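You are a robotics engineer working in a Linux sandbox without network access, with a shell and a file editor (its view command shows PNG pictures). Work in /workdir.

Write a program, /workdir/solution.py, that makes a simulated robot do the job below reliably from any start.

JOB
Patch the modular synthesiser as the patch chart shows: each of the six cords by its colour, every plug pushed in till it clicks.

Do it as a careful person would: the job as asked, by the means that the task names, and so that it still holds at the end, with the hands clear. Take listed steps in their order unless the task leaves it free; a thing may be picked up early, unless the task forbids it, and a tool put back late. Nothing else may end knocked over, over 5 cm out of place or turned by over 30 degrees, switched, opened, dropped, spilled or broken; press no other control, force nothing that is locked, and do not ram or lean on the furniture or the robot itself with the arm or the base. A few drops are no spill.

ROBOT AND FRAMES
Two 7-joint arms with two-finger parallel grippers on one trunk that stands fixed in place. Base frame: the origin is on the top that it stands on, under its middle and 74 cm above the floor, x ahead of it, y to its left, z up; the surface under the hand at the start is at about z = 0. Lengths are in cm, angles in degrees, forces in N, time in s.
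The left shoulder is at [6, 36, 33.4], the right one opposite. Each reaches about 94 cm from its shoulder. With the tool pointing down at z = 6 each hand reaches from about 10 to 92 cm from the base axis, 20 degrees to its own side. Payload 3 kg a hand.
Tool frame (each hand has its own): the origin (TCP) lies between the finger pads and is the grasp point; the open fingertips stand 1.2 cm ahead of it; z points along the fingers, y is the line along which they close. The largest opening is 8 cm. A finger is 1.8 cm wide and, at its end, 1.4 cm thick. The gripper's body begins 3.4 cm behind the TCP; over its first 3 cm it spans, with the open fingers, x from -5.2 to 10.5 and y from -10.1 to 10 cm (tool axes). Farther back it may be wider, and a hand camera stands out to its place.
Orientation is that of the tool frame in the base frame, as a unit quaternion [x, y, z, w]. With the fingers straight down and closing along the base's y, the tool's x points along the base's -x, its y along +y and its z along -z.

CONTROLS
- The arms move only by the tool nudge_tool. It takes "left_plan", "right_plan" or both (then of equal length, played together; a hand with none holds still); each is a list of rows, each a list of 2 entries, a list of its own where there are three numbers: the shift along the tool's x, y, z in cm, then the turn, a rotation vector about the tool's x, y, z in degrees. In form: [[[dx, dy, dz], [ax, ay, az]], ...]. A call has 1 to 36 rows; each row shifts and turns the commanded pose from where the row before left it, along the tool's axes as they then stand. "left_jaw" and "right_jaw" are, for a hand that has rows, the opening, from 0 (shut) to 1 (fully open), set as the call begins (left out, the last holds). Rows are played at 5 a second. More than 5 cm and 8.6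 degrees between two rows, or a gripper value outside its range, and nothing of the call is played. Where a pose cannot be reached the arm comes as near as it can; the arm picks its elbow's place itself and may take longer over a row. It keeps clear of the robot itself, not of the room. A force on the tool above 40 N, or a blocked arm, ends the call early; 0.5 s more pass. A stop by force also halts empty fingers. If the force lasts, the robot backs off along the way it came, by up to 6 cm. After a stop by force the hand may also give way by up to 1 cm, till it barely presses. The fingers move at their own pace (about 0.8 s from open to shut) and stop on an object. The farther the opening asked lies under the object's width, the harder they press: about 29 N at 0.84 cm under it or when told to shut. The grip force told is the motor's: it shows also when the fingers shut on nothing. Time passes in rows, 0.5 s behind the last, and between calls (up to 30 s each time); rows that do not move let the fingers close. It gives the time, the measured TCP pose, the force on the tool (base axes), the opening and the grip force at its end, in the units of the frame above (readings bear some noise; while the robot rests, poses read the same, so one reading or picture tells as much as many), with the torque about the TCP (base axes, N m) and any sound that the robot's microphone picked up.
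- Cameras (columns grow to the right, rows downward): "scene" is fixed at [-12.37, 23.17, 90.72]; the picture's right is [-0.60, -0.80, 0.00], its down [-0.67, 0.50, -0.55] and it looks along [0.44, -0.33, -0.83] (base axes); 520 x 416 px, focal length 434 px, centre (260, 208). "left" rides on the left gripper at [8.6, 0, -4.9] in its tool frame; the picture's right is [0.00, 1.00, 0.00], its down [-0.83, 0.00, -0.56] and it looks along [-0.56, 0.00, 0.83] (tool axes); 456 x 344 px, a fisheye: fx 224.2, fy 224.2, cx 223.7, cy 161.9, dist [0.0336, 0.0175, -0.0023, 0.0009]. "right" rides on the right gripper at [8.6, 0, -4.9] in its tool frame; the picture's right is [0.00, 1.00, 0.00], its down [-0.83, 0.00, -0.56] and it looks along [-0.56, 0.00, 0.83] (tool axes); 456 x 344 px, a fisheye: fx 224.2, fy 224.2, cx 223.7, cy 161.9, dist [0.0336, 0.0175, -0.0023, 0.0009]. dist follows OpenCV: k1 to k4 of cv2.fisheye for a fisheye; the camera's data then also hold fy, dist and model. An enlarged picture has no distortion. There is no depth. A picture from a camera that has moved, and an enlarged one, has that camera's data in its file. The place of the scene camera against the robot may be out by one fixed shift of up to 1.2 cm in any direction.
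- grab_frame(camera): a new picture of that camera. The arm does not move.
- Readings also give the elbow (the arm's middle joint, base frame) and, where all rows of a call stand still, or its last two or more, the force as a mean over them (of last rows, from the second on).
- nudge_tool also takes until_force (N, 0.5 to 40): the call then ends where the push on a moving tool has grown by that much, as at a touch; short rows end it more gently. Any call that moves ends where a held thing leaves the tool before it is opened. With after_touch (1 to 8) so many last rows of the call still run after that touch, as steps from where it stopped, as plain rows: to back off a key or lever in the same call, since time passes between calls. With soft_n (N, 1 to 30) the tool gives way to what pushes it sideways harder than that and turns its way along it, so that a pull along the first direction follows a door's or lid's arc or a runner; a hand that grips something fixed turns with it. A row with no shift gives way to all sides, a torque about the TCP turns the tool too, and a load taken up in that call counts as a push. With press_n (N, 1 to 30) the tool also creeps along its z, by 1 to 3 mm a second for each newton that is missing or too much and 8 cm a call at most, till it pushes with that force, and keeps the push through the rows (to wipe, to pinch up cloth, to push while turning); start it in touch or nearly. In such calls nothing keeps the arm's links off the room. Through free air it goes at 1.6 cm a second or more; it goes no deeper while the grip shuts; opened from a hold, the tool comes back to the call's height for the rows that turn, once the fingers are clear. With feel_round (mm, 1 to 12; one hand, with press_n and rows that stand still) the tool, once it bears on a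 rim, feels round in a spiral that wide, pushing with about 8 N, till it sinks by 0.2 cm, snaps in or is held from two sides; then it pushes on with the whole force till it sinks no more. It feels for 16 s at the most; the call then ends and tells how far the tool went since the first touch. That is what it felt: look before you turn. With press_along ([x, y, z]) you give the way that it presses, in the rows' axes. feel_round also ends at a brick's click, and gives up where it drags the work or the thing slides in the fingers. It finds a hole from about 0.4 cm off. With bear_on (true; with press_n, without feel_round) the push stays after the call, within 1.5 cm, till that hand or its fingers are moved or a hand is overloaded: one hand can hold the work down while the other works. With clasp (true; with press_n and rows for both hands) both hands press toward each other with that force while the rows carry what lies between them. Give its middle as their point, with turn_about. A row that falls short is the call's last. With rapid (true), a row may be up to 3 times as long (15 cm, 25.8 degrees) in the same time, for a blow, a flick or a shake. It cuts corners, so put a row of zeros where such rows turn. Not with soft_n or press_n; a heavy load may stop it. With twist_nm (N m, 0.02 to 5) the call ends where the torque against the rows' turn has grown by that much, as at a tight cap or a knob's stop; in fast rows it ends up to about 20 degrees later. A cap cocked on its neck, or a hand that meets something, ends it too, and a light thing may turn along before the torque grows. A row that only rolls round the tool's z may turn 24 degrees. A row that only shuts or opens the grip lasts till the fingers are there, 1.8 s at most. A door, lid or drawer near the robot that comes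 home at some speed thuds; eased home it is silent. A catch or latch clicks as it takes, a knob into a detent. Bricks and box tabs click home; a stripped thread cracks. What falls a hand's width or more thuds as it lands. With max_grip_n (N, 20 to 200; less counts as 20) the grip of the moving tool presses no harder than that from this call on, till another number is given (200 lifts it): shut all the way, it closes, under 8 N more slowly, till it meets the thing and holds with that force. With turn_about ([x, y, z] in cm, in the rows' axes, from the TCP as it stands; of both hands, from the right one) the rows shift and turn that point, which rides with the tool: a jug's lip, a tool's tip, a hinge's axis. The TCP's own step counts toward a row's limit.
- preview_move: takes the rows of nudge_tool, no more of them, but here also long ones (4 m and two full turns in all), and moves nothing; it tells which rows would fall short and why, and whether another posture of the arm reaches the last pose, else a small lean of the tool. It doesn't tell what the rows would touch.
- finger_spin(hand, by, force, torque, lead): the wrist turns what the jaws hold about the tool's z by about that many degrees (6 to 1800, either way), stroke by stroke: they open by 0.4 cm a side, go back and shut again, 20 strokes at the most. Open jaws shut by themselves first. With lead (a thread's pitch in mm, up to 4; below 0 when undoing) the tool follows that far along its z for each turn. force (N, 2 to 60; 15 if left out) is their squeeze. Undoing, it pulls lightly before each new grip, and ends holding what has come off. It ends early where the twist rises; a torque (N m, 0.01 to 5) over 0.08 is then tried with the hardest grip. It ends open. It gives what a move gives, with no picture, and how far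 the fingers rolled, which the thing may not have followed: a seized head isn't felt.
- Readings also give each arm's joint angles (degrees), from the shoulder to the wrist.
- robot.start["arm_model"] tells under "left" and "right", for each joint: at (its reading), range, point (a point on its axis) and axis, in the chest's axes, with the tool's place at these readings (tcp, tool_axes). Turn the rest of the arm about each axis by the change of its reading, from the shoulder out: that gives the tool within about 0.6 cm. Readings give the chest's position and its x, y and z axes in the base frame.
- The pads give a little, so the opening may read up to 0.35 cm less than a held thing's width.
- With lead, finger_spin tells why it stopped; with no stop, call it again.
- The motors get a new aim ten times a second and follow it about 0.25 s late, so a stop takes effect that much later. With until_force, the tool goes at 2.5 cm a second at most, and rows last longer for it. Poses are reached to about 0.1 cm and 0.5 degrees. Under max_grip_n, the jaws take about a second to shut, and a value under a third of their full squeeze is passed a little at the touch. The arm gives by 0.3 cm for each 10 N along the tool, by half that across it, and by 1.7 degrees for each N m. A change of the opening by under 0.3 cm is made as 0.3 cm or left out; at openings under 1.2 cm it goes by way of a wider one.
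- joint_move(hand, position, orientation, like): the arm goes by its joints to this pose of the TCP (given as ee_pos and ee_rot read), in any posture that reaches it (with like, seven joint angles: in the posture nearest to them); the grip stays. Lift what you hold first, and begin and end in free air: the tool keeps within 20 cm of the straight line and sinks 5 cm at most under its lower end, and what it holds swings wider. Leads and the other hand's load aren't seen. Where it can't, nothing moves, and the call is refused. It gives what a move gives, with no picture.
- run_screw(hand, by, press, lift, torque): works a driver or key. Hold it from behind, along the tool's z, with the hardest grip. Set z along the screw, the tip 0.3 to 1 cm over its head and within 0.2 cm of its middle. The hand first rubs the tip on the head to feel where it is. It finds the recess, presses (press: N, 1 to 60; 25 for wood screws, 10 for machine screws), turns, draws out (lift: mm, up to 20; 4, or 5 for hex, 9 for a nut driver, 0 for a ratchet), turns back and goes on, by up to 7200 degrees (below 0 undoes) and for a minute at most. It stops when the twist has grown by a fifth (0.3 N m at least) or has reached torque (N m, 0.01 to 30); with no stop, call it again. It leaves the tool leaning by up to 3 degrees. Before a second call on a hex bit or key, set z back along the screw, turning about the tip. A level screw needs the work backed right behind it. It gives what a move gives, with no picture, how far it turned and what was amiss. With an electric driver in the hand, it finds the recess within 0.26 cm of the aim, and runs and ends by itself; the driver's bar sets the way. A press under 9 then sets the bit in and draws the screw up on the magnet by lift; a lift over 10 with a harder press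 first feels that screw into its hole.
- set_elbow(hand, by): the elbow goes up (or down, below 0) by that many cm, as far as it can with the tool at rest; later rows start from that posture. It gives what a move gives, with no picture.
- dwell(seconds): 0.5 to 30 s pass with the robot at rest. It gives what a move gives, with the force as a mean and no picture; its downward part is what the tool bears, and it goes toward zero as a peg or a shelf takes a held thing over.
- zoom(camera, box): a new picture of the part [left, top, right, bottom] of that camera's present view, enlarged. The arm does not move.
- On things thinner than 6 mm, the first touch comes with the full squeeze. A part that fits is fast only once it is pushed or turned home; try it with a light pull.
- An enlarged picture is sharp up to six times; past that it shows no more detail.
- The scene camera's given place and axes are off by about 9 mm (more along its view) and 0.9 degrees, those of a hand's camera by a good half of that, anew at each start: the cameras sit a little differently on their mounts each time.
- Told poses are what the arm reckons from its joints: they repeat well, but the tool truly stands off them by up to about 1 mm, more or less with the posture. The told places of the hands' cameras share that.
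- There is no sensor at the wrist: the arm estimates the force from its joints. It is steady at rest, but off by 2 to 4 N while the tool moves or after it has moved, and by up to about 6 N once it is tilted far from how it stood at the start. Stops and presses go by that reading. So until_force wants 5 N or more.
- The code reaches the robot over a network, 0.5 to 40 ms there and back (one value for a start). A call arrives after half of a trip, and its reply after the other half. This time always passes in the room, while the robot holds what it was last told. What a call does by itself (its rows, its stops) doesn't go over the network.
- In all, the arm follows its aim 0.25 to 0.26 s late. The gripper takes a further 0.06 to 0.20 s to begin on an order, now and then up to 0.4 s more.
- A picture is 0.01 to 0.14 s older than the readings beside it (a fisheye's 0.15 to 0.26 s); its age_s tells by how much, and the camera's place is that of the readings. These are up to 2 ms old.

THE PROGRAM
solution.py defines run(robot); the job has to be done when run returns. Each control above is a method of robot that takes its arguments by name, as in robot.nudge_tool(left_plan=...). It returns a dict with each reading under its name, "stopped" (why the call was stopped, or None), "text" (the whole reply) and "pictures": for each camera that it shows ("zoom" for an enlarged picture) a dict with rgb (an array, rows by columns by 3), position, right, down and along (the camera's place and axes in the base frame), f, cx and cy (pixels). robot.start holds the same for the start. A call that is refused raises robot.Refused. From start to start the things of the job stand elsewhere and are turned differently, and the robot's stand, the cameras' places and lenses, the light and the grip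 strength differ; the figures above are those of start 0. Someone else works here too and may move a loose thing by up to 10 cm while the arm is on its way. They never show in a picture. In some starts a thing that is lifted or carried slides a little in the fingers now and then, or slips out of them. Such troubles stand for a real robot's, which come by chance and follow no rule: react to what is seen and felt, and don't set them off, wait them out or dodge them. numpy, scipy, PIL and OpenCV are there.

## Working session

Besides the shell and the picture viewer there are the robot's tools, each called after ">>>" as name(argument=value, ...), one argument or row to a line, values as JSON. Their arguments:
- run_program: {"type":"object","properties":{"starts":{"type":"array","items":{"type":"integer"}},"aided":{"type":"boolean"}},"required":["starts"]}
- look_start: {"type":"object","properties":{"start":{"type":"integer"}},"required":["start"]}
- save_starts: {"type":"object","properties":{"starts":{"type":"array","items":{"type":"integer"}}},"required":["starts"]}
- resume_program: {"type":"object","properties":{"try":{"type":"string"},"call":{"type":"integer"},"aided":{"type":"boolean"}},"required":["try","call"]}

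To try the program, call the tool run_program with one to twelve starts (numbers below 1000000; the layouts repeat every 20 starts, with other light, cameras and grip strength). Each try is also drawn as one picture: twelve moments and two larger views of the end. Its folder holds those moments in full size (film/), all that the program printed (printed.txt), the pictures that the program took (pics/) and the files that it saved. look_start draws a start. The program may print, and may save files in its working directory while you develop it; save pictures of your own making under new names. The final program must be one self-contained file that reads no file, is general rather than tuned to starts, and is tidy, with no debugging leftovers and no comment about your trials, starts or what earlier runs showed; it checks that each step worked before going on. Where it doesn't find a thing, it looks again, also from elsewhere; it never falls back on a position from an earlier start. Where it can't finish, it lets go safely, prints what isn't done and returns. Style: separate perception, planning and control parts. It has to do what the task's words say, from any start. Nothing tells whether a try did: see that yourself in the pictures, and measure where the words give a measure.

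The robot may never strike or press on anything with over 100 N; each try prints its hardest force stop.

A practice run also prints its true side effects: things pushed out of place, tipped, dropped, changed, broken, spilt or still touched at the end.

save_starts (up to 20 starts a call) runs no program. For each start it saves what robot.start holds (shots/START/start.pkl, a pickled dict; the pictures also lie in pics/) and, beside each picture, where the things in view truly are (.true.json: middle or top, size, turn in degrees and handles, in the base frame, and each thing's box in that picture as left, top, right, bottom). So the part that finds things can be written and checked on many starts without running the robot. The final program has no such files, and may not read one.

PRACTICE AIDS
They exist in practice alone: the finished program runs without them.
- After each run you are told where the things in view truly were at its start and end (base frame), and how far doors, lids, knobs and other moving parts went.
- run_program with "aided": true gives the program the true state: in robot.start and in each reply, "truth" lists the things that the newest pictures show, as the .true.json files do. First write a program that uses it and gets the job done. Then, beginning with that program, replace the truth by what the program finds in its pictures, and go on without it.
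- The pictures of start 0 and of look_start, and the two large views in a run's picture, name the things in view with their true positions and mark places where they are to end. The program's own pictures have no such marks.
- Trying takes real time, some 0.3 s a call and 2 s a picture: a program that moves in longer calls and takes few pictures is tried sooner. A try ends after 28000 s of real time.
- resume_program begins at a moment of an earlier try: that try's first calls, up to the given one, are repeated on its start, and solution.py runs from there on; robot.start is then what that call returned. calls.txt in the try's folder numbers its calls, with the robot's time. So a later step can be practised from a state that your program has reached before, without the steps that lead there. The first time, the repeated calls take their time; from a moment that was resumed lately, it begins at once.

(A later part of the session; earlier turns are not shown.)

```bash
cd /workdir; cat dev/src/30_plan.py
```

```text
# ======================================================================================
# Planning
# ======================================================================================


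def hand_spheres(opening):
    """Spheres (x, y, z, radius) that cover the gripper, in the tool frame; the camera comes last."""
    fingers = [(0, side * (opening / 2 + out), z, radius) for side in (-1, 1)
               for out, z, radius in ((0.65, 0.25, 0.95), (1.0, -1.2, 1.1), (1.5, -2.6, 1.3))]
    palm = [(0, y, -5.5, 2.4) for y in np.linspace(-8.4, 8.4, 7)] + [(0, y, -8.0, 3.4) for y in (-7, -3.5, 0, 3.5, 7)]
    flange = [(0, 0, z, 5.2) for z in (-13, -18, -23)]
    return np.array(fingers + palm + flange + [(-3.5, 0, -7.3, 2.6), (5.0, 0, -8.0, 1.8), (8.6, 0, -5.2, 2.5)])


HAND_SPHERES = len(hand_spheres(0))
GRIPPER, UPPER_ARM = np.arange(HAND_SPHERES), HAND_SPHERES + np.arange(3)
BELOW_ELBOW = np.r_[GRIPPER, HAND_SPHERES + np.arange(3, 9)]
PARKED = np.array([0.0, -45, 0, 115, 0, 105, 0])
SWIVELS = ((0, 0.0), (80, 1.0), (-80, 1.0))
FENCE_AHEAD, FENCE_ASIDE, FENCE_LEAST = 76.0, 64.0, 51.0
AIM_ABOVE = 12.0


class Arm:
    """Kinematics and bulk of one arm."""

    def __init__(self, model, chest, rng):
        self.rest = np.array(model["at"])
        self.low, self.high = np.array(model["range"]).T
        self.points = np.array(model["point"]) + chest
        self.axes = unit(np.array(model["axis"], float))
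        self.cross = np.array([np.cross(np.eye(3), axis) for axis in self.axes])
        self.tool = frame(np.array(model["tcp"]) + chest, model["tool_axes"][2], model["tool_axes"][0])
        self.shoulder, upper, elbow, wrist = self.points[1:5]
        crook = wrist + self.axes[4] * ((elbow - wrist) @ self.axes[4])
        self.bulk = [(2, self.shoulder + t * (upper - self.shoulder), 8.5) for t in (0.1, 0.45, 0.8)]
        self.bulk += [(3, elbow, 9.0), (3, crook, 7.5)]
        self.bulk += [(4, crook + t * (wrist - crook), r) for t, r in ((0.25, 7), (0.5, 7.5), (0.75, 9), (1, 9))]
        self.bulk += [(0, self.shoulder + side * self.axes[1], 9.5) for side in (-11, 11)]
        self.stock = rng.uniform([-130, -65, -90, 30, -125, -10, -195], [130, 65, 90, 165, 125, 160, 105], (40000, 7))
        self.stock[:, [2, 4]] *= rng.uniform(0.2, 1, (len(self.stock), 1))
        self.index = cKDTree(self.features(self.forward(self.stock)[0]))

    @staticmethod
    def features(poses):
        return np.concatenate([origin(poses) / 18, poses[:, :3, 2], 0.6 * poses[:, :3, 0]], 1)

    def forward(self, joints):
        """Tool poses, and the motion of each link since the model's posture."""
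        angles = np.radians(joints - self.rest)[..., None, None]
        steps = np.tile(np.eye(4), (len(joints), 7, 1, 1))
        steps[..., :3, :3] += np.sin(angles) * self.cross + (1 - np.cos(angles)) * (self.cross @ self.cross)
        steps[..., :3, 3] = self.points - (steps[..., :3, :3] @ self.points[..., None])[..., 0]
        for k in range(1, 7):
            steps[:, k] = steps[:, k - 1] @ steps[:, k]
        return steps[:, 6] @ self.tool, steps

    def seeds(self, poses, count):
        """Stock postures whose tool stands near each pose."""
        return self.stock[self.index.query(self.features(poses), count)[1]]

    def solve(self, poses, joints, rounds, swivel=0.0):
        """Damped inverse kinematics that shuns the limits and tends to a swivel of the elbow; tells which poses are reached."""
        for left in range(rounds, -1, -1):
            tool, links = self.forward(joints)
            twist = np.radians(rotation_vector(poses[:, :3, :3] @ np.swapaxes(tool[:, :3, :3], 1, 2)))
            error = np.concatenate([(origin(poses) - origin(tool)) / 30, twist], 1)
            if not left:
                return joints, length(error) < 0.004
            axes = (links[..., :3, :3] @ self.axes[..., None])[..., 0]
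            points = (links[..., :3, :3] @ self.points[..., None])[..., 0] + origin(links)
            across = np.concatenate([np.cross(axes, origin(tool)[:, None] - points) / 30, axes], 2)
            jacobian = np.swapaxes(across, 1, 2)
            wish = np.maximum(self.low + 25 - joints, 0) - np.maximum(joints - self.high + 25, 0)
            wish[:, 2] += 0.1 * (swivel - joints[:, 2])
            wish = np.radians(wish)[..., None] * (left > 3)
            step = wish + across @ np.linalg.solve(jacobian @ across + 1e-3 * np.eye(6), error[..., None] - jacobian @ wish)
            step = np.degrees(step[..., 0])
            step /= np.maximum(1, np.abs(step).max(1, keepdims=True) / 25)
            joints = np.clip(joints + step, self.low, self.high)

    def margin(self, joints):
        return (np.minimum(joints - self.low, self.high - joints) * [1, 1, 1, 1.5, 1, 1, 1]).min(-1)

    def spheres(self, joints, opening):
        """Centres and radii of spheres round the gripper, the links from the shoulder out, and the shoulder's housing."""
        tool, links = self.forward(joints)
        hand = hand_spheres(opening)
        bulk = np.stack([carry(links[:, link], centre) for link, centre, _ in self.bulk], 1)
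        return np.concatenate([carry(tool, hand[:, :3]), bulk], 1), np.r_[hand[:, 3], [r for *_, r in self.bulk]]


class World:
    """What the arms must not touch, as named boxes with rounded edges."""

    def __init__(self, arms):
        self.boxes = {}
        self.put("table", shift(30, 0, -50), (200, 200, 50))
        self.put("post", shift(z=60), (0, 0, 60), 6.5)
        self.put("post clamp", shift(z=6), (2, 0, 3), 5.5)
        for hand, arm in arms.items():
            x, y, z = arm.shoulder
            self.put(f"{hand} foot", shift(x - 4, y), (4, 0, 6), 9)
            self.put(f"{hand} column", shift(x, y, z / 2), (0, 0, z / 2), 10)
        self.put("fence ahead", shift(x=FENCE_AHEAD + 50), (50, 200, 200))

    def put(self, name, pose, half, rounding=0.0):
        self.boxes[name] = (inverse(pose), np.array(half, float), rounding)

    def fence(self, left, right):
        """Keeps the arms between two upright planes."""
        self.put("fence left", shift(y=left + 50), (200, 50, 200))
        self.put("fence right", shift(y=right - 50), (200, 50, 200))

    def drop(self, prefix):
        self.boxes = {name: box for name, box in self.boxes.items() if not name.startswith(prefix)}

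    def distance(self, points, without=()):
        """Signed distance from each point to the nearest box whose name starts with none of `without`."""
        flat = np.ascontiguousarray(points.reshape(-1, 3).T)
        nearest = np.full(flat.shape[1], np.inf)
        for name, (back, half, rounding) in self.boxes.items():
            if not name.startswith(tuple(without)):
                over = np.abs(back[:3, :3] @ flat + back[:3, 3:]) - half[:, None]
                outside = np.sqrt((np.maximum(over, 0) ** 2).sum(0))
                nearest = np.minimum(nearest, outside + np.minimum(over.max(0), 0) - rounding)
        return nearest.reshape(points.shape[:-1])


def sphere_gaps(first, second):
    """Gaps between all pairs of two batches of spheres."""
    (a, a_radii), (b, b_radii) = first, second
    squares = (a ** 2).sum(-1)[:, :, None] + (b ** 2).sum(-1)[:, None] - 2 * a @ np.swapaxes(b, 1, 2)
    return np.sqrt(np.maximum(squares, 0)) - a_radii[:, None] - b_radii


class Chain:
    """Poses that a hand passes on straight lines, the arm's postures there, and how awkward they are."""

    def __init__(self, hand, poses, joints, costs, choice=None):
        self.choice = int(np.argmin(costs)) if choice is None else choice
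        self.hand, self.cost = hand, costs[self.choice]
        self.poses, self.joints = np.stack(np.broadcast_arrays(*poses))[:, self.choice], joints[:, self.choice]


class Motion:
    """Finds postures and collision-free ways for one arm at a time."""

    def __init__(self, start):
        self.rng = np.random.default_rng(0)
        chest = np.array(start["chest position"])
        self.arms = {hand: Arm(start["arm_model"][hand], chest, self.rng) for hand in HANDS}
        self.world = World(self.arms)

    def clearance(self, hand, joints, opening, other=None, without=()):
        """The least gap between an arm and the world, its own upper arm and the other arm."""
        centres, radii = self.arms[hand].spheres(joints, opening)
        gaps = [self.world.distance(centres[:, BELOW_ELBOW], without) - radii[BELOW_ELBOW],
                self.world.distance(centres[:, UPPER_ARM], (hand,)) - radii[UPPER_ARM],
                sphere_gaps((centres[:, GRIPPER], radii[GRIPPER]), (centres[:, UPPER_ARM], radii[UPPER_ARM]))]
        if other is not None:
            gaps.append(sphere_gaps((centres, radii), self.arms[OTHER[hand]].spheres(np.atleast_2d(other), 8)))
        return np.min([gap.reshape(len(joints), -1).min(1) for gap in gaps], 0)

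    def stage(self, hand, poses, opening, now=None, other=None, without=(), tries=3, swivel=0.0):
        """Postures for chains of poses, poses[step][choice], that follow one another on straight lines.

        Returns joints[step][choice] and a cost for each choice, infinite where it can't be done.
        """
        arm, poses = self.arms[hand], np.stack(np.broadcast_arrays(*poses))
        steps, count = poses.shape[:2]
        best, costs = np.zeros((steps, count, 7)), np.full(count, np.inf)
        spheres = hand_spheres(opening)
        free = np.flatnonzero((self.world.distance(carry(poses, spheres[:, :3]), without) > spheres[:, 3]).all((0, 2)))
        if not len(free):
            return best, costs
        joints = arm.seeds(poses[0, free], tries + 1)
        if now is not None:
            joints[:, -1] = now
        choice, joints = np.repeat(free, tries + 1), joints.reshape(-1, 7)
        chain, cost = np.zeros((0, len(choice), 7)), np.zeros(len(choice))
        for step in range(steps):
            before = joints
            joints, reached = arm.solve(poses[step, choice], before, 12 if step else 24, swivel)
            margin, gap = arm.margin(joints), self.clearance(hand, joints, opening, other, without)
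            cost += (np.maximum(22 - margin, 0) / 8) ** 2 / steps + (np.abs(joints[:, 2]) / 70) ** 2 / steps
            cost += np.maximum(1.5 - gap, 0) / steps
            if step:
                reached &= np.abs(joints - before)[:, :6].max(1) < 60
            elif now is not None:
                cost += length(joints - now) / 150
            good = reached & (margin > 7) & (gap > 0)
            chain = np.concatenate([chain, joints[None]])[:, good]
            choice, joints, cost = choice[good], joints[good], cost[good]
            if not len(choice):
                return best, costs
        for k in np.argsort(-cost):
            best[:, choice[k]], costs[choice[k]] = chain[:, k], cost[k]
        return best, costs

    def best(self, hand, poses, price, opening, now=None, without=()):
        """The cheapest of several chains, with the other arm parked; the elbow swings out only where that helps."""
        chains = []
        for swivel, cost in SWIVELS:
            joints, costs = self.stage(hand, poses, opening, now, PARKED, without, swivel=swivel)
            chains.append(Chain(hand, poses, joints, costs + price + cost))
            if chains[0].cost < np.min(price) + 3:
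                break
        return min(chains, key=lambda chain: chain.cost)

    def route(self, hand, start, goal, opening, other, rule=None, without=()):
        """Postures to pass through by joint moves, or None; `rule` tells for tool poses whether the load allows them."""
        arm = self.arms[hand]
        ends = np.array([start, goal])
        tools = arm.forward(ends)[0]
        room = self.clearance(hand, ends, opening, other, without) - 0.3

        def allowed(joints):
            wanted = np.minimum(2.5, (room + length(joints[:, None] - ends) / 25).min(1))
            good = self.clearance(hand, joints, opening, other, without) > wanted
            return good if rule is None else good & rule(arm.forward(joints)[0])

        def passable(a, b):
            share = np.linspace(0, 1, int(np.abs(b - a).max() / 2.5) + 4)[:, None]
            joints = a + share * (b - a)
            path = origin(arm.forward(joints)[0])
            straight = length(path - path[0] - share * (path[-1] - path[0])).max() < 17
            return straight and path[:, 2].min() > min(path[0, 2], path[-1, 2]) - 3.5 and allowed(joints[1:-1]).all()

        if passable(start, goal):
            return [goal]
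        share = self.rng.uniform(0, 1, (500, 1))
        share[:160] = share[:160].round()
        between = start + share * (goal - start)
        places = arm.forward(between)[0]
        places[:, :3, 3] = origin(tools[0]) + share * (origin(tools[1]) - origin(tools[0]))
        places[:, :3, 3] += (self.rng.normal(0, 10, (500, 3)) + [0, 0, 8]) * self.rng.uniform(0.2, 1.6, (500, 1))
        vias, reached = arm.solve(places, between, 12)
        vias = np.concatenate([vias[reached], between + self.rng.normal(0, 20, between.shape)])
        vias = vias[arm.margin(vias) > 7]
        nodes = np.concatenate([ends, vias[allowed(vias)][:260]]) if len(vias) else ends
        weights = length(nodes[:, None] - nodes) + 40
        checked = set()
        for _ in range(900):
            distances, previous = dijkstra(weights, indices=0, return_predecessors=True)
            if np.isinf(distances[1]):
                break
            path = [1]
            while path[0]:
                path.insert(0, previous[path[0]])
            for a, b in zip(path, path[1:]):
                if (a, b) not in checked and not passable(nodes[a], nodes[b]):
                    weights[a, b] = weights[b, a] = np.inf
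                    break
                checked.add((a, b))
            else:
                return list(nodes[path[1:]])
        return None

    def in_sight(self, eyes, points, joints):
        """Whether nothing known stands between eyes and points; `joints` holds the arms that may."""
        eyes, points = np.broadcast_arrays(eyes, points)
        span = length(points - eyes)[..., None, None]
        samples = points[..., None, :] + (eyes - points)[..., None, :] * (np.geomspace(2.5 / 60, 0.9, 14)[:, None])
        clear = (self.world.distance(samples, ("table", "unseen", "fence")) > 0).all(-1)
        way = (points - eyes)[..., None, :] / span
        for hand, posture in joints.items():
            centres, radii = self.arms[hand].spheres(posture[None], 8)
            offset = centres[0] - eyes[..., None, :]
            along = (offset * way).sum(-1)
            hit = (along > 0) & (along < span[..., 0]) & (length(offset) > radii)
            clear &= ~(hit & ((offset ** 2).sum(-1) - along ** 2 < radii ** 2)).any(-1)
        return clear

    def viewpoint(self, hand, mount, target, distance, direction, spread, now, other):
        """A posture from which the hand's camera sees a target from about that distance and direction."""
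        direction = unit(np.asarray(direction, float))
< truncated lines 280-327 >
    """For each point, how far it is on the table to the nearest of the others."""
    return cKDTree(others[:, :2]).query(points[..., :2])[0] if len(others) else np.full(points.shape[:-1], 99.0)


def leaning_holds(depth, middle, skews):
    """Holds on a lying thing from both ends, leaning and skew, with the fingertips a depth under its axis; their costs."""
    way, skew, lean = grid((0, 180), skews, (0, -12, 16, 30, 42))
    corner = shift(FINGER_HALF_WIDTH * np.sign(lean), 0, -FINGERTIP)
    holds = shift(-depth, 0, middle) @ turn("x", way + skew) @ turn("y", lean - 90) @ corner
    return zip(holds, squared(abs(lean), 26) + abs(skew) / 25)


def crowding(tools, scene):
    """The cost of setting the open fingers down among other things, or where a grasp has failed before."""
    fingers = carry(tools, [(0, side * (PICK_OPENING / 2 + 0.6), FINGERTIP) for side in (-1, 1)])
    costs = squared(1.7 - nearest(fingers, scene.plugs), 0.2) + squared(2.2 - nearest(fingers, scene.litter), 1.2)
    return np.minimum(costs.sum(-1), 10) + sum(4.0 * (length(origin(tools) - place) < 1.2) for place in scene.failures)


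def leash(start, anchor, slack=25.0):
    """A rule for the tool poses of a carrying hand: the cord hangs clear, or stays slack towards its anchor."""
    if anchor is None:
        return lambda tools: tools[:, 2, 3] > min(start[2], HANGING) - 5
    most = max(slack, length(start - anchor) + 1)
    return lambda tools: (length(origin(tools) - anchor) < most) & (tools[:, 2, 3] > OVER_PLUGS - 2)


def leash_to_jack(start, anchor, landing):
    """The same for the way from the handover to the jack."""
    return leash(start, anchor) if landing is None else leash(start, origin(landing), CORD_LENGTH + 1)


class Planner:
    """Works out how a plug gets from the table through both hands into its jack."""

    def __init__(self, motion, panel):
        self.motion, self.world, self.panel = motion, motion.world, panel

    def mouth(self, jack):
        return carry(self.panel, JACKS[jack])

    def anchor(self, jack):
        """Where the cord leaves a plug that sits in the jack."""
        return self.mouth(jack) - TAIL

    def joined(self, first, end, second, rule):
        """Whether there is a way from a step of one chain to the start of the next."""
        return self.motion.route(first.hand, first.joints[end], second.joints[0], 2, PARKED, rule) is not None

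    def pick(self, hand, grasp, scene, extra=0.0):
        """From a sidelong look down to a grasp and up again: till the cord hangs free, or a little towards its anchor."""
        tool = grasp.thing @ grasp.hold
        if scene.anchor is None:
            x, y, z, roll = grid((0, 10, 20, -8), (0, -12, 12, -24, 24), (HANGING, HANGING - 12), (-ROLL, ROLL))
            tops, price = shift(x, y) @ lifted(tool, z), np.hypot(x, y) / 20 + (HANGING - z) / 6
        else:
            price, z, roll = grid((0.15, 0.35, 0.6), (21, 17), (-ROLL, ROLL))
            tops = at((scene.anchor - origin(tool)) * [1, 1, 0] * price[:, None]) @ lifted(tool, z)
        hover = tool @ shift(z=-HOVER)
        poses = [hover @ turn("z", roll), tool, hover] + [between(hover, tops, share) for share in (1 / 3, 2 / 3, 1)]
        return self.motion.best(hand, poses, price + extra + crowding(tool, scene), PICK_OPENING, scene.postures[hand], ("table",))

    def insertion(self, hand, jack, cord_way, seated, tops=(OVER_PLUGS,)):
        """Down from some heights into a jack, with the side where the cord leaves the fingers turned about the given way."""
        tools = self.panel @ at(JACKS[jack]) @ turn("z", np.arange(0, 360, 10)) @ DOWNWARD @ TAKE
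        price = squared(np.degrees(np.arccos(np.clip(-tools[:, :3, 0] @ cord_way, -1, 1))) - 25, 75)
        for other in set(seated) - {jack}:
            x, y, _ = carry(inverse(tools), self.mouth(other)).T
            price += 1.5 * ((x > 0) & (x < 6) & (abs(y) < 1.6)) + squared(4.2 - np.hypot(2 * x, y), 0.8)
        poses = [lifted(tools, top) for top in tops] + [shift(z=AIM_HEIGHT) @ tools, tools]
        return self.motion.best(hand, poses, price, LOOSE_OPENING, None, ("synth", f"plug {jack}"))

    def pickers(self, jacks, seated):
        """The hands whose partner can put a plug into one of the jacks."""
        return [OTHER[hand] for hand in HANDS
                if any(self.insertion(hand, jack, self.panel[:3, 0], seated).cost < 9 for jack in jacks)]

    def handover(self, pick, hold, insertion, anchor, landing):
        """The giver's chain (lay the cord, offer, draw back) and the taker's (look twice, line up, take, roll both ways)."""
        motion, giver, taker, count = self.motion, pick.hand, insertion.hand, 300
        if landing is None:
            places = anchor + motion.rng.uniform([-11, -12, 12], [7, 12, 17], (count, 3))
            price = squared(length(places - anchor) - 16, 3)
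        else:
            places = carry(landing, motion.rng.uniform([20, -6, -22], [26, 6, -13], (count, 3)))
            price = squared(length(places - origin(landing)) - 27, 3)
        outward = np.sign(motion.arms[giver].shoulder[1]) * 90
        azimuth, tilt, roll = motion.rng.uniform([outward - 90, 52, -25], [outward + 90, 88, 25], (count, 3)).T
        level = at(places) @ turn("z", azimuth) @ turn("y", 180 - tilt) @ turn("z", 180)
        give, take = level @ turn("z", roll) @ hold, level @ TAKE
        offers = [give, give @ shift(3, 0, -8)]
        wait = take @ shift(3, 0, -6)
        takes = [wait @ turn("z", -ROLL), wait @ turn("z", ROLL), take @ shift(z=-3), take,
                 take @ turn("z", -ROLL), take @ turn("z", ROLL)]
        if landing is not None:
            over = at(origin(landing) - carry(level, (0, 0, -7))) @ give
            offers[:0] = lifted(over, HANGING), lifted(over, FULL_DROP + 1), between(lifted(over, FULL_DROP + 1), give, 0.5)
        offer_joints, costs = motion.stage(giver, offers, 3, pick.joints[-1], tries=2)
        costs += price + squared(abs(roll), 30)
        kept = np.argsort(costs)[:100]
        offers, takes = [poses[kept] for poses in offers], [poses[kept] for poses in takes]
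        take_joints, take_costs = motion.stage(taker, takes, TAKE_OPENING, insertion.joints[0], tries=2)
        offer_joints, costs = offer_joints[:, kept], costs[kept] + take_costs
        for offer, take in ((-2, 0), (-2, 1), (-2, 3), (-1, 4), (-1, 5)):
            gaps = sphere_gaps(motion.arms[giver].spheres(offer_joints[offer], 3),
                               motion.arms[taker].spheres(take_joints[take], 3))
            gaps[:, :HAND_SPHERES, :HAND_SPHERES] = np.inf
            costs += np.where(gaps.min((1, 2)) < 1.5, np.inf, squared(5 - gaps.min((1, 2)), 3))
        for hand, chain in ((giver, offer_joints), (taker, take_joints)):
            for joints in chain:
                costs[motion.clearance(hand, joints, 3, PARKED) < 1] = np.inf
        for _ in range(4):
            offer, take = Chain(giver, offers, offer_joints, costs), Chain(taker, takes, take_joints, costs)
            if np.isinf(offer.cost) or (
                    self.joined(pick, -1, offer, leash(origin(pick.poses[-1]), anchor))
                    and self.joined(take, 3, insertion, leash_to_jack(origin(take.poses[3]), anchor, landing))):
                return offer, take
            log('     no route')  #DBG
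            costs[offer.choice] = np.inf
        offer.cost = np.inf
        return offer, take

    def resting(self, plugs, pickers, litter, scatter):
        """For places where a plug might lie, give or take a scatter, how hard it would be to pick up."""
        room = self.world.distance(carry(plugs, [(0, 0, -4), (0, 0, 0), (0, 0, 4)]), ("table",)).min(1)
        costs, free = np.where(room > 3, squared(5 + scatter - room, 3), np.inf), room > 3
        costs += squared(4 + scatter - nearest(origin(plugs), litter), 2.6)
        for side, back in ((0, 0), (1, 1), (-1, 1)):
            places = plugs[free] @ shift(0, side * scatter, -back * scatter / 2) @ turn("x", -7 * side * scatter)
            least = np.full(len(places), 8.0)
            for hand in pickers:
                for hold, price in GIVES:
                    tools = places[least > price + 0.5] @ hold
                    picks = self.motion.stage(hand, [tools, tools @ shift(z=-HOVER)], PICK_OPENING, None, PARKED, ("table",), 1)[1]
                    least[least > price + 0.5] = np.minimum(least[least > price + 0.5], picks + price)
            costs[free] += least / 2
        return costs

    def landings(self, scene):
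        """Triples of cost, first jack and a place where the cord's other plug may wait; the best first."""
        options = []
        for first, second in (scene.jacks, scene.jacks[::-1]):
            angle, reach = grid(np.arange(0, 360, 10), (18.0, 21.0, 24.0, 27.0))
            plugs = at(self.mouth(first) * [1, 1, 0]) @ turn("z", angle) @ shift(reach, 0, BARREL_RADIUS) @ LYING
            costs = self.resting(plugs, self.pickers([second], scene.seated), scene.litter, 3) + squared(reach - 24, 3)
            options += [(cost, first, plug) for cost, plug in zip(costs, plugs) if cost < 16]
        return sorted(options, key=lambda option: option[0])

    def transfer(self, plugs, scene):
        """The best way to get one of the lying plugs into one of the open jacks; None if there is none."""
        plans, landings = [], None
        grasps = [(Grasp(plug, hold, None), price) for plug in plugs for hold, price in GIVES]
        for giver in self.pickers(scene.jacks, scene.seated) if plugs else ():
            pick, grasp = min(((self.pick(giver, grasp, scene, price), grasp) for grasp, price in grasps),
                              key=lambda pair: pair[0].cost)
            log('   plan', giver, 'pick', round(pick.cost, 1), 'crowd', crowding(grasp.thing @ GIVE, scene), 'lean', rotation_vector(inverse(GIVE) @ grasp.hold)[1].round())  #DBG
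            if pick.cost > 9:
                continue
            if landings is None:
                landings = self.landings(scene) if scene.anchor is None else [(0, scene.jacks[0], None)] * 3
            tried = 0
            for cost, jack, landing in landings:
                if tried == 8 or any(plan.cost < cost + pick.cost + 4 for plan in plans):
                    break
                cord_way = self.panel[:3, 0] if landing is None else landing[:3, 2]
                insertion = self.insertion(OTHER[giver], jack, cord_way, scene.seated)
                if np.isfinite(insertion.cost):
                    offer, take = self.handover(pick, grasp.hold, insertion, scene.anchor, landing)
                    log('     try', jack, 'landing', round(cost, 1), '' if landing is None else origin(landing)[:2], 'insertion', round(insertion.cost, 1), 'handover', round(offer.cost, 1), origin(take.poses[3]), take.poses[3][:3, 2])  #DBG
                    tried, cost = tried + 1, cost + pick.cost + insertion.cost + offer.cost
                    plans.append(Transfer(cost, grasp, pick, offer, take, jack, insertion, landing))
        return min((plan for plan in plans if np.isfinite(plan.cost)), key=lambda plan: plan.cost, default=None)

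    def staging(self, hand, grasp, now, pickers, scene):
        """A chain that lays a held cord out so that one of the pickers can take its plug."""
        rng, count = self.motion.rng, 700
        if scene.anchor is None:
            x, y, way = rng.uniform([8, -70, 0], [52, 70, 360], (count, 3)).T
            plugs = shift(x, y, BARREL_RADIUS) @ turn("z", way) @ LYING
            cord = self.world.distance(carry(plugs, np.linspace((0, 0, -4), (0, 0, -24), 6)), ("table",)).min(1)
            plugs, price = plugs[cord > 1], squared(6 - cord[cord > 1], 4)
        else:
            angle, reach, way = rng.uniform([0, 14, -50], [360, 26, 50], (count // 2, 3)).T
            plugs = at(scene.anchor * [1, 1, 0]) @ turn("z", angle) @ shift(reach, 0, BARREL_RADIUS) @ turn("z", way) @ LYING
            price = squared(abs(way), 50)
        price = price + self.resting(plugs, pickers, scene.litter, 3 if grasp.drop else 1)
        plugs, price = plugs[np.argsort(price)[:120]], np.sort(price)[:120]
        if grasp.drop:
            plugs, price = np.repeat(plugs, 3, 0), np.repeat(price, 3)
            hold = turn("x", rng.uniform(0, 360, len(plugs))) @ shift(x=1.5) @ GIVE
            drop, over, down = grasp.drop, plugs @ hold, plugs @ shift(z=-0.8 * grasp.drop) @ hold
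        else:
            drop, over, down = FULL_DROP, plugs @ shift(z=-22) @ grasp.hold, plugs @ grasp.hold
        low = shift(z=4) @ down
        poses = [lifted(down, OVER_PLUGS)]
        if scene.anchor is None:
            poses = [lifted(over, HANGING), lifted(over, drop + 1), between(lifted(over, drop + 1), low, 0.5)]
        return self.motion.best(hand, poses + [low, down], price, PICK_OPENING, now, ("table",))

    def restaging(self, plugs, cord, scene):
        """A grasp on a plug or the cord, its pick and a better way to lay it out; None if there is none."""
        options = [(Grasp(plug, hold, None), price) for plug in plugs for middle in (-1.0, -2.0)
                   for hold, price in leaning_holds(BARREL_RADIUS - 0.15, middle, (0,))]
        for piece in cord if scene.anchor is None else ():
            near = min([length(origin(piece) - carry(plug, TAIL)) for plug in plugs], default=8)
            options += [(Grasp(piece, hold, max(FULL_DROP - near, 20)), price + 1.5 + near / 10)
                        for hold, price in leaning_holds(CORD_RADIUS, 0, (0, -32, 32))]
        if not options:
            return None
        grasps, price = zip(*options)
        tools = np.array([grasp.thing @ grasp.hold for grasp in grasps])
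        costs = np.concatenate([np.min([self.motion.stage(hand, [tools @ shift(z=-HOVER), tools], PICK_OPENING, None, PARKED,
                                                          ("table",), 2, swivel)[1] + cost for swivel, cost in SWIVELS], 0)
                                + price + crowding(tools, scene) for hand in HANDS])
        pickers, tried = self.pickers(scene.jacks, scene.seated), dict.fromkeys(HANDS, 0)
        for k in np.argsort(costs)[:min(40, np.isfinite(costs).sum())]:
            hand, grasp = HANDS[k // len(grasps)], grasps[k % len(grasps)]
            if tried[hand] == 4:
                continue
            pick = self.pick(hand, grasp, scene)
            if pick.cost < 12:
                tried[hand] += 1
                staging = self.staging(hand, grasp, pick.joints[-1], pickers, scene)
                log('   restage', hand, 'drop', grasp.drop, origin(grasp.thing)[:2], pick.poses[1][:3, 2], 'costs', round(costs[k], 1), round(pick.cost, 1), round(staging.cost, 1), origin(staging.poses[0])[:2], origin(staging.poses[-1])[:2], pickers)  #DBG
                if staging.cost < 13 and self.joined(pick, -1, staging, leash(origin(pick.poses[-1]), scene.anchor)):
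                    return grasp, pick, staging
        return None
```

```bash
cd /workdir; cat dev/src/40_ctrl.py; sed -n 1,290p dev/src/50_task.py
```

```text
# ======================================================================================
# Control
# ======================================================================================

STILL = [[0, 0, 0], [0, 0, 0]]


class Rig:
    """The robot's arms, grippers and cameras, with its newest readings."""

    def __init__(self, robot):
        self.robot, self.state = robot, robot.start
        self.lenses, self.mounts = {}, {}
        for hand in HANDS:
            self.lenses[hand] = robot.start["pictures"].get(hand) or robot.grab_frame(camera=hand)["pictures"][hand]
            self.mounts[hand] = inverse(self.pose(hand)) @ told_pose(self.lenses[hand])
        self.corrections = {hand: np.eye(4) for hand in HANDS}
        self.casts = {camera: np.zeros(2) for camera in HANDS + ("scene",)}
        self.aims = {hand: self.pose(hand) for hand in HANDS}
        self.settled, self.clicks = False, 0
        self.shots = 0  #DBG

    def pose(self, hand):
        pose = at(self.state[f"{hand}_ee_pos"])
        pose[:3, :3] = Rotation.from_quat(self.state[f"{hand}_ee_rot"]).as_matrix()
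        return pose

    def joints(self, hand):
        return np.array(self.state[f"{hand}_joint angles"])

    def width(self, hand):
        return self.state[f"{hand}_width"]

    def force(self, hand):
        return np.array(self.state[f"{hand}_force"])

    def mount(self, hand):
        return self.mounts[hand] @ self.corrections[hand]

    def call(self, control, **arguments):
        self.state = getattr(self.robot, control)(**arguments)
        self.settled = control == "dwell"
        self.clicks += any(sound in self.state["text"].partition("heard:")[2] for sound in ("snap", "click"))
        extra = [l for l in self.state['text'].split('\n') if not l.startswith(('left_', 'right_', 'chest', 'time_s', 'left joints', 'right joints', 'left ', 'right '))]  #DBG
        for h in HANDS:  #DBG
            if h + '_plan' in arguments or arguments.get('hand') == h: log(f"   t={self.state['time_s']} {control} {h} p {origin(self.pose(h))} F {self.force(h)} w {self.width(h)} q {self.joints(h).round().astype(int)}", self.state['stopped'] or '', extra or '')  #DBG
        return self.state

    def play(self, hand, rows, opening=None, **options):
        """Plays rows; returns why they stopped early, if they did."""
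        if opening is not None:
            options[f"{hand}_jaw"] = float(np.clip(opening / 8, 0, 1))
        for first in range(0, len(rows), 36):
            if self.call("nudge_tool", **{f"{hand}_plan": rows[first:first + 36]}, **options)["stopped"]:
                break
        return self.state["stopped"]

    def go(self, hand, *targets, step=3.0, loaded=False, **options):
        """Leads the tool through targets on straight lines; returns why it stopped early, if it did.

        A `loaded` arm gives, so then the way starts from where the tool was last sent, not from where it stands.
        """
        rows, here = [], self.aims[hand] if loaded else self.pose(hand)
        for target in targets:
            change = inverse(here) @ target
            way, twist = origin(change), rotation_vector(change)
            count = int(max(1, np.ceil(length(way) / step), np.ceil(length(twist) / 7.5)))
            rows += [[carry(spin(-twist * k / count), way / count).tolist(), (twist / count).tolist()] for k in range(count)]
            here = target
        stopped = self.play(hand, rows, **options)
        self.aims[hand] = self.pose(hand) if stopped else here
        return stopped

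    def move(self, hand, *targets, **options):
        """A straight move through free air that has to arrive."""
        for _ in range(2):
            stopped = self.go(hand, *targets, **options)
            miss = inverse(self.pose(hand)) @ targets[-1]
            if not stopped and length(origin(miss)) < 0.4 and length(rotation_vector(miss)) < 2.5:
                return
            if stopped or length(origin(miss)) > 2.5:
                break
            log('   MISS', origin(miss), rotation_vector(miss))  #DBG
            targets, options["loaded"] = targets[-1:], False
        raise Mishap(f"the {hand} hand fell short ({stopped or 'out of reach'})")

    def swing(self, hand, pose, joints):
        """A move by the joints to a pose, in about the given posture; False if the robot refuses it."""
        quaternion = Rotation.from_matrix(pose[:3, :3]).as_quat()
        try:
            self.call("joint_move", hand=hand, position=origin(pose).tolist(), orientation=quaternion.tolist(),
                      like=joints.tolist())
        except self.robot.Refused as refusal:  #DBG
            log('   REFUSED', hand, origin(pose), pose[:3, 2], joints.round(1).tolist(), 'from', self.joints(hand).tolist(), 'other', self.joints(OTHER[hand]).tolist(), refusal); return False  #DBG
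        except self.robot.Refused:
            return False
        if np.abs(self.joints(hand) - joints).max() > 8: log('   POSTURE wanted', joints.round().astype(int))  #DBG
        if self.state["stopped"] or length(origin(self.pose(hand)) - origin(pose)) > 1.5:
            raise Mishap(f"the {hand} arm was stopped ({self.state['stopped']})")
        return True

    def grip(self, hand, opening):
        """Sets the jaws and returns the opening they come to."""
        self.play(hand, [STILL] * 3, opening)
        return self.width(hand)

    def press(self, hand, force, way, feel=None):
        """Pushes one way (tool frame), either feeling round by so many mm or giving way sideways; tells if it clicked."""
        clicks, manner = self.clicks, dict(feel_round=feel) if feel else dict(soft_n=2)
        self.play(hand, [STILL] * 7, press_n=force, press_along=way.tolist(), **manner)
        return self.clicks > clicks

    def settle(self):
        if not self.settled:
            self.call("dwell", seconds=0.5)

    def look(self, camera, target=None, radius=None, tag=''):
        """A picture, for a hand's camera enlarged round a target if one is given."""
        self.settle()
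        if target is None:
            reply = self.robot.grab_frame(camera=camera)
            picture = reply["pictures"][camera]
        else:
            lens = View(self.lenses[camera]).placed(self.pose(camera) @ self.mount(camera))
            size = np.array(lens.rgb.shape[1::-1])
            half = np.clip(lens.focal[0] * np.arctan2(radius, length(target - lens.eye)), 30, size[1] / 2)
            middle = np.clip(lens.project(target), half, size - half)
            reply = self.robot.zoom(camera=camera, box=[int(round(v)) for v in np.r_[middle - half, middle + half]])
            picture = reply["pictures"]["zoom"]
        view = View(picture, cast=self.casts[camera])
        if camera in HANDS:
            view = view.placed(view.pose @ self.corrections[camera])
        self.shots += 1  #DBG
        name = f'v{self.shots:03d}_{tag}_{camera}'  #DBG
        log('   shot', name)  #DBG
        pickle.dump(dict(picture=dict(picture), pose=view.pose, tools={h: self.pose(h) for h in HANDS}, joints={h: self.joints(h) for h in HANDS}, widths={h: self.width(h) for h in HANDS}, truth=reply.get('truth'), target=target, mounts=self.mounts, cast=view.cast, note=getattr(self, 'note', None)), open(name + '.pkl', 'wb'))  #DBG
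        self.truth = reply.get('truth')  #DBG
        return view
def true_thing(rig, colour, near):  #DBG
    T = (rig.truth['things'] if isinstance(rig.truth, dict) else rig.truth) or []  #DBG
    return min((x for x in T if x['name'] == colour + ' patch plug'), key=lambda x: length(np.array(x['centre']) - near), default=None)  #DBG
def true_plug(rig, colour, plug):  #DBG
    c = carry(plug, (0, 0, -1.2)); t = true_thing(rig, colour, c)  #DBG
    return '' if t is None else f"ERR {-carry(inverse(plug @ shift(z=-1.2)), t['centre'])} tilt {round(float(np.degrees(np.arccos(abs(plug[2, 2]))) - t['tilt']), 1)}"  #DBG
def true_grip(rig, colour, hand, grip):  #DBG
    return true_plug(rig, colour, rig.pose(hand) @ grip)  #DBG


def in_tool(view, tool):
    """A view with its camera given in a tool's frame."""
    return view.placed(inverse(tool) @ view.pose)


def squared_up(grip):
    """A plug's pose in the tool frame once the flat pads have closed on it."""
    return frame(origin(grip) * [1, 0, 1], grip[:3, 2] * [1, 0, 1], np.cross((0, 1, 0), grip[:3, 2]))


class Job:
    """Leads the robot through the job and keeps what is known of it."""

    def __init__(self, robot):
        self.rig, self.motion = Rig(robot), Motion(robot.start)
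        self.world, self.planner = self.motion.world, None
        self.panels, self.patch = {}, {}
        self.seated, self.hints, self.held = {}, {}, None
        self.lying, self.cords, self.failures = ({colour: [] for colour in CORD_COLOURS} for _ in range(3))

    # ---------------------------------------------------------------------------- getting about

    def follow(self, hand, joints, pose=None, rule=None):
        """Takes an arm to a posture by a free way; False if none is found."""
        rig = self.rig
        ways = (self.motion.route(hand, rig.joints(hand), joints, rig.width(hand), rig.joints(OTHER[hand]), rule) for _ in range(3))
        way = next(filter(None, ways), None)
        if way is None:
            log('   NOWAY', hand, rig.joints(hand).tolist(), joints.round(1).tolist(), rig.joints(OTHER[hand]).tolist())  #DBG
            return False
        poses = self.motion.arms[hand].forward(np.array(way))[0]
        if pose is not None:
            poses[-1] = pose
        for pose, joints in zip(poses, way):
            self.swing(hand, pose, joints)
        return True

    def travel(self, hand, joints, pose=None, rule=None):
        """The same, but it has to arrive; the other arm makes room if need be, unless it holds something."""
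        other_is_free = not self.held or self.held[0] == hand
        if not (self.follow(hand, joints, pose, rule)
                or other_is_free and self.follow(OTHER[hand], PARKED) and self.follow(hand, joints, pose, rule)):
            raise Mishap(f"no free way for the {hand} arm")

    def swing(self, hand, pose, joints, halvings=3):
        """A joint move; one that the robot refuses is halved, and its last bit is made on a straight line."""
        rig = self.rig
        if rig.swing(hand, pose, joints):
            return
        if not halvings:
            return rig.move(hand, pose, step=2.0)
        middle = (rig.joints(hand) + joints) / 2
        self.swing(hand, self.motion.arms[hand].forward(middle[None])[0][0], middle, halvings - 1)
        self.swing(hand, pose, joints, halvings - 1)

    def enter(self, chain, rule=None):
        self.travel(chain.hand, chain.joints[0], chain.poses[0], rule)

    def park(self, hand):
        if np.abs(self.rig.joints(hand) - PARKED).max() > 12:
            self.travel(hand, PARKED)

    def viewpoint(self, hand, target, distance, direction=UP, spread=15):
        rig = self.rig
        return self.motion.viewpoint(hand, rig.mount(hand), np.asarray(target, float), distance, direction, spread,
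                                     rig.joints(hand), rig.joints(OTHER[hand]))

    def watch(self, target, distance, direction=UP, spread=15):
        """Brings whichever camera can do it best to look at a target, and returns its hand."""
        for _ in range(2):
            chain = min((self.viewpoint(hand, target, distance, direction, spread) for hand in HANDS),
                        key=lambda chain: chain.cost)
            if chain.cost < 6:
                break
            for hand in HANDS:
                self.park(hand)
        if np.isinf(chain.cost):
            raise Mishap("no camera can get there")
        self.enter(chain)
        return chain.hand

    # ---------------------------------------------------------------------------- the survey

    def survey(self):
        """Finds the synthesiser, the chart and the cords, and calibrates both cameras on the jacks."""
        rig, world = self.rig, self.world
        for hand in HANDS:
            rig.move(hand, lifted(rig.pose(hand), max(HANGING, rig.pose(hand)[2, 3])), step=4.5, opening=8)
        extents = [self.motion.arms[hand].spheres(rig.joints(hand)[None], 8) for hand in HANDS]
        left, right = (max(FENCE_LEAST, (abs(centres[0, :, 1]) + radii)[BELOW_ELBOW].max() + 1) for centres, radii in extents)
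        world.fence(left, -right)
        world.put("unseen things", shift(40), (25, 90, 14))
        world.put("unseen chart", shift(68), (22, 90, 31))
        panel, chart = self.find_furniture()
        middle = origin(panel)[1]
        world.drop("unseen")
        world.fence(max(FENCE_LEAST, middle + FENCE_ASIDE), min(-FENCE_LEAST, middle - FENCE_ASIDE))
        world.put("synth case", panel @ shift(z=-PANEL_HEIGHT / 2), CASE_HALF + (PANEL_HEIGHT / 2 + 0.3,))
        world.put("synth knobs", panel @ shift(KNOB_ROW), (1.3, MODULE_MIDDLES[0] + 1.3, 1.9))
        self.put_chart(chart)
        for side in (1, -1):
            world.put(f"unseen corner {side}", panel @ shift(44, side * 61), (25, 25, 7))
        self.planner = Planner(self.motion, panel)
        for hand, side in zip(HANDS, (1, -1)):
            for x in (-16, 6):
                self.spot(hand, carry(panel, (x, side * 30, -PANEL_HEIGHT)), 17)
        for hand in HANDS:
            self.park(OTHER[hand])
            self.calibrate(hand)
        self.planner.panel = self.panels["left"]
        self.read(chart)

    def find_furniture(self):
        rig, views, panel, chart = self.rig, [], None, None
        for x, y in ((28, 30), (34, 14), (24, 40)):
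            for hand, side in zip(HANDS, (1, -1)):
                chain = self.viewpoint(hand, (x, side * y, 0), 52)
                if np.isfinite(chain.cost):
                    self.enter(chain)
            for hand in HANDS:
                views.append(rig.look(hand, tag='survey'))
                rig.casts[hand] = colour_cast(views[-1], plane(np.eye(4), np.arange(10, 55), np.arange(-45, 45)))
            panel, chart = find_panel(views), find_chart(views)
            if panel is not None and chart is not None:
                return panel, chart
        raise Mishap("the synthesiser or its chart is not to be seen")

    def put_chart(self, chart):
        self.world.put("chart", chart @ shift(CHART_HEIGHT / 2, 0, -3), (CHART_HEIGHT / 2, CHART_HALF_WIDTH, 3), 1.5)

    def calibrate(self, hand):
        """Looks at the jacks with the hand rolled and shifted, to learn how its camera really sits."""
        rig, panel = self.rig, self.planner.panel
        for _ in range(3):
            y, yaw, side = self.motion.rng.uniform([-12, -180, -1], [12, 180, 1], (150, 3)).T
            base, aside = (panel @ shift(-2, y + sign * 6.5 * np.sign(side), 11) @ turn("z", yaw) @ DOWNWARD for sign in (1, -1))
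            poses = [base @ turn("z", roll) for roll in (-75, 0, 75)] + [aside @ turn("z", 20)]
            chain = self.motion.best(hand, poses, abs(y + 6.5 * np.sign(side)) / 12, 8, rig.joints(hand))
            if np.isinf(chain.cost):
                continue
            self.enter(chain)
            views = []
            for pose in chain.poses:
                if views:
                    rig.move(hand, pose)
                views.append(rig.look(hand, origin(lifted(pose, PANEL_HEIGHT)), 12, tag='cal'))
            found = calibrate(views, panel)
            if found:
                rig.corrections[hand], self.panels[hand] = found
                return
        raise Mishap(f"the {hand} camera could not be calibrated")

    def read(self, chart):
        """Reads from the chart which jacks each cord joins."""
        for distance, aside in ((42, 0), (36, 0.35), (46, -0.35), (34, 0)):
            target = carry(chart, (17, 0, 0))
            hand = self.watch(target, distance, chart[:3, 2] + 0.3 * UP + aside * chart[:3, 1])
            view = self.rig.look(hand, target, 24, tag='chart')
            found = find_chart([view])
            if found is not None:
                chart = refine_chart(view, found)[0]
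                self.patch = read_chart(view, chart) or {}
                if self.patch:
                    log('patch', self.patch)  #DBG
                    return self.put_chart(chart)
        raise Mishap("the chart could not be read")

    # ---------------------------------------------------------------------------- finding plugs

    def table_points(self, middle, radius):
        """A raster of places round a point where a plug could lie."""
        span = np.arange(-radius, radius, 0.2)
        points = plane(shift(middle[0], middle[1], BARREL_RADIUS), span, span).reshape(-1, 3)
        return points[self.world.distance(points, ("table", "fence", "unseen")) > 0.5]

    def forget(self, colour):
        self.lying[colour], self.cords[colour] = [], []

    def spot(self, hand, middle, radius):
        """Notes the plugs and cords that a hand's camera sees lying round a point."""
        view, points = self.rig.look(hand, middle, radius, tag='spot'), self.table_points(middle, 1.2 * radius)

        def merged(found, known, apart):
            found = [pose for pose in found if self.motion.in_sight(view.eye, origin(pose), {})]
            known = [pose for pose in known if length(origin(pose) - middle) > 0.6 * radius]
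            return found + [pose for pose in known if all(length(origin(pose) - origin(new)) > apart for new in found)]

        for colour in CORD_COLOURS:
            image = tint(view, colour)
            self.lying[colour] = merged(find_plugs(view, image, points), self.lying[colour], 2.5)[:len(self.open_jacks(colour))]
            self.cords[colour] = merged(find_cord(view, image, points - (BARREL_RADIUS - CORD_RADIUS) * UP), self.cords[colour], 1.5)
        log('  known', {c: ([(origin(p)[:2].round(1).tolist(), round(float(heading(p[:3, 2])))) for p in self.lying[c]], len(self.cords[c])) for c in self.lying})  #DBG

    def locate(self, colour):
        """Where no plug of a cord is known, follows the cord, or searches the table outward from where it was last."""
        zones = list(carry(self.planner.panel, [(x, y, -PANEL_HEIGHT) for x, y in SEARCH_ZONES]))
        if colour in self.hints:
            zones = sorted(zones + [self.hints[colour]], key=lambda zone: length(zone - self.hints[colour]))
        followed = 0
        while zones and not self.lying[colour] and followed < 2:
            if self.cords[colour]:
                places = origin(np.array(self.cords[colour]))
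                zone = places[length(places - places.mean(0)).argmax()] if followed else places.mean(0)
                followed += 1
            else:
                zone = zones.pop(0)
            try:
                self.spot(self.watch(zone, 40), zone, 17)
            except Mishap as mishap:
                print(f"Can't look at part of the table: {mishap}.")

    def open_jacks(self, colour):
        return [jack for jack in self.patch.get(colour, (None, None)) if jack not in self.seated]

    def scene(self, colour):
        """What the planner has to know for one cord."""
        plugs = {name: [carry(plug, (0, 0, z)) for plug in self.lying[name] for z in (0.6, -0.4, -1.4, -2.4, -3.2)]
                 for name in CORD_COLOURS}
        litter = [point for name in CORD_COLOURS if name != colour for point in plugs[name] + list(map(origin, self.cords[name]))]
        anchor = next((self.planner.anchor(jack) for jack in self.patch[colour] if jack in self.seated), None)
        return Scene(self.open_jacks(colour), anchor, self.seated, np.array(litter), np.array(sum(plugs.values(), [])),
                     self.failures[colour], {hand: self.rig.joints(hand) for hand in HANDS})

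    # ---------------------------------------------------------------------------- picking up and laying down

    def sight(self, colour, hand, thing, is_cord):
        """A close view of a plug or piece of cord, and where it lies by that view."""
        middle = carry(thing, (0, 0, 0 if is_cord else -BARREL_LENGTH / 2))
        view, points = self.rig.look(hand, middle, 5.5, tag='pick'), self.table_points(middle, 4)
        if is_cord:
            pieces = find_cord(view, tint(view, colour), points - (BARREL_RADIUS - CORD_RADIUS) * UP)
            found = [piece @ turn("x", way) for piece in pieces for way in (0, 180)]
        else:
            found = find_plugs(view, tint(view, colour), points)
        found = [pose for pose in found if length(origin(pose) - origin(thing)) < 2.5 and pose[:3, 2] @ thing[:3, 2] > 0.88]
        if not found:
            raise Mishap("it does not lie where it did")
        found = min(found, key=lambda pose: length(origin(pose) - origin(thing)))
        return view, frame(origin(found), found[:3, 2], UP)

    def approach(self, colour, hand, grasp):
        """Looks at a thing sidelong and from close above; returns its pose, and the tool's for grasping it."""
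        self.rig.note = dict(colour=colour, drop=grasp.drop, thing=grasp.thing)  #DBG
        first, thing = self.sight(colour, hand, grasp.thing, grasp.drop)
        self.rig.move(hand, thing @ grasp.hold @ shift(z=-3.5), opening=PICK_OPENING)
        second, thing = self.sight(colour, hand, thing, grasp.drop)
        if grasp.drop:
            return thing, thing @ grasp.hold
        plug, share = fit_plug([first, second], colour, thing, (0.25, 0.35, 0.4, 6, 8))
        plug = plug if share > LEAST_SHARE else thing
        along = (0, 0, min(carry(grasp.hold, (0, 0, 0.8))[2], -0.4))
        level = frame(carry(plug, along), plug[:3, 2] * [1, 1, 0], UP) @ at(np.negative(along))
        tool = lifted(level, BARREL_RADIUS) @ grasp.hold
        rise = level[2, 3] - BARREL_RADIUS
        rise = max(rise * (rise > 0.2), 0.2 * cord_under_fingers(second, tool))
        log('  pick', colour, hand, origin(plug), 'pitch', np.degrees(np.arcsin(plug[2, 2])).round(1), 'rise', round(rise, 2), 'share', round(share, 2), 'vs planned', origin(plug) - origin(grasp.thing), true_plug(self.rig, colour, plug))  #DBG
        return plug, shift(z=rise) @ tool

    def pick(self, colour, grasp, chain):
        """Picks up a lying plug or cord; returns its pose in the tool frame."""
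        rig, hand = self.rig, chain.hand
        self.park(OTHER[hand])
        self.enter(chain)
        self.forget(colour)
        self.hints[colour] = origin(lifted(grasp.thing, 0))
        self.failures[colour].append(origin(grasp.thing @ grasp.hold))
        thing, tool = self.approach(colour, hand, grasp)
        rig.move(hand, tool @ shift(z=-1.8))
        rig.go(hand, tool, step=0.4, until_force=12)
        if length(origin(rig.pose(hand)) - origin(tool)) > 0.25:
            raise Mishap("something is in the way of the fingers")
        width = rig.grip(hand, 0)
        if not (width < 0.7 if grasp.drop else abs(width - GRIPPED_BARREL) < 0.14):
            raise Mishap("the fingers closed on something else")
        self.held, grip = (hand, grasp), squared_up(inverse(rig.pose(hand)) @ thing)
        self.failures[colour].pop()
        rig.move(hand, tool @ shift(z=-2), step=1.0)
        rig.move(hand, *chain.poses[2:], step=2.5)
        return grip

    def lower(self, chain, end):
        """Lets a hanging cord come to rest, then lays it down along a chain."""
        self.rig.call("dwell", seconds=3)
        self.rig.move(chain.hand, *chain.poses[1:end], step=1.5)

    def lay(self, colour, staging, anchor):
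        """Lays the held cord out where its plug can be taken."""
        rig, (hand, grasp), down = self.rig, self.held, staging.poses[-1]
```

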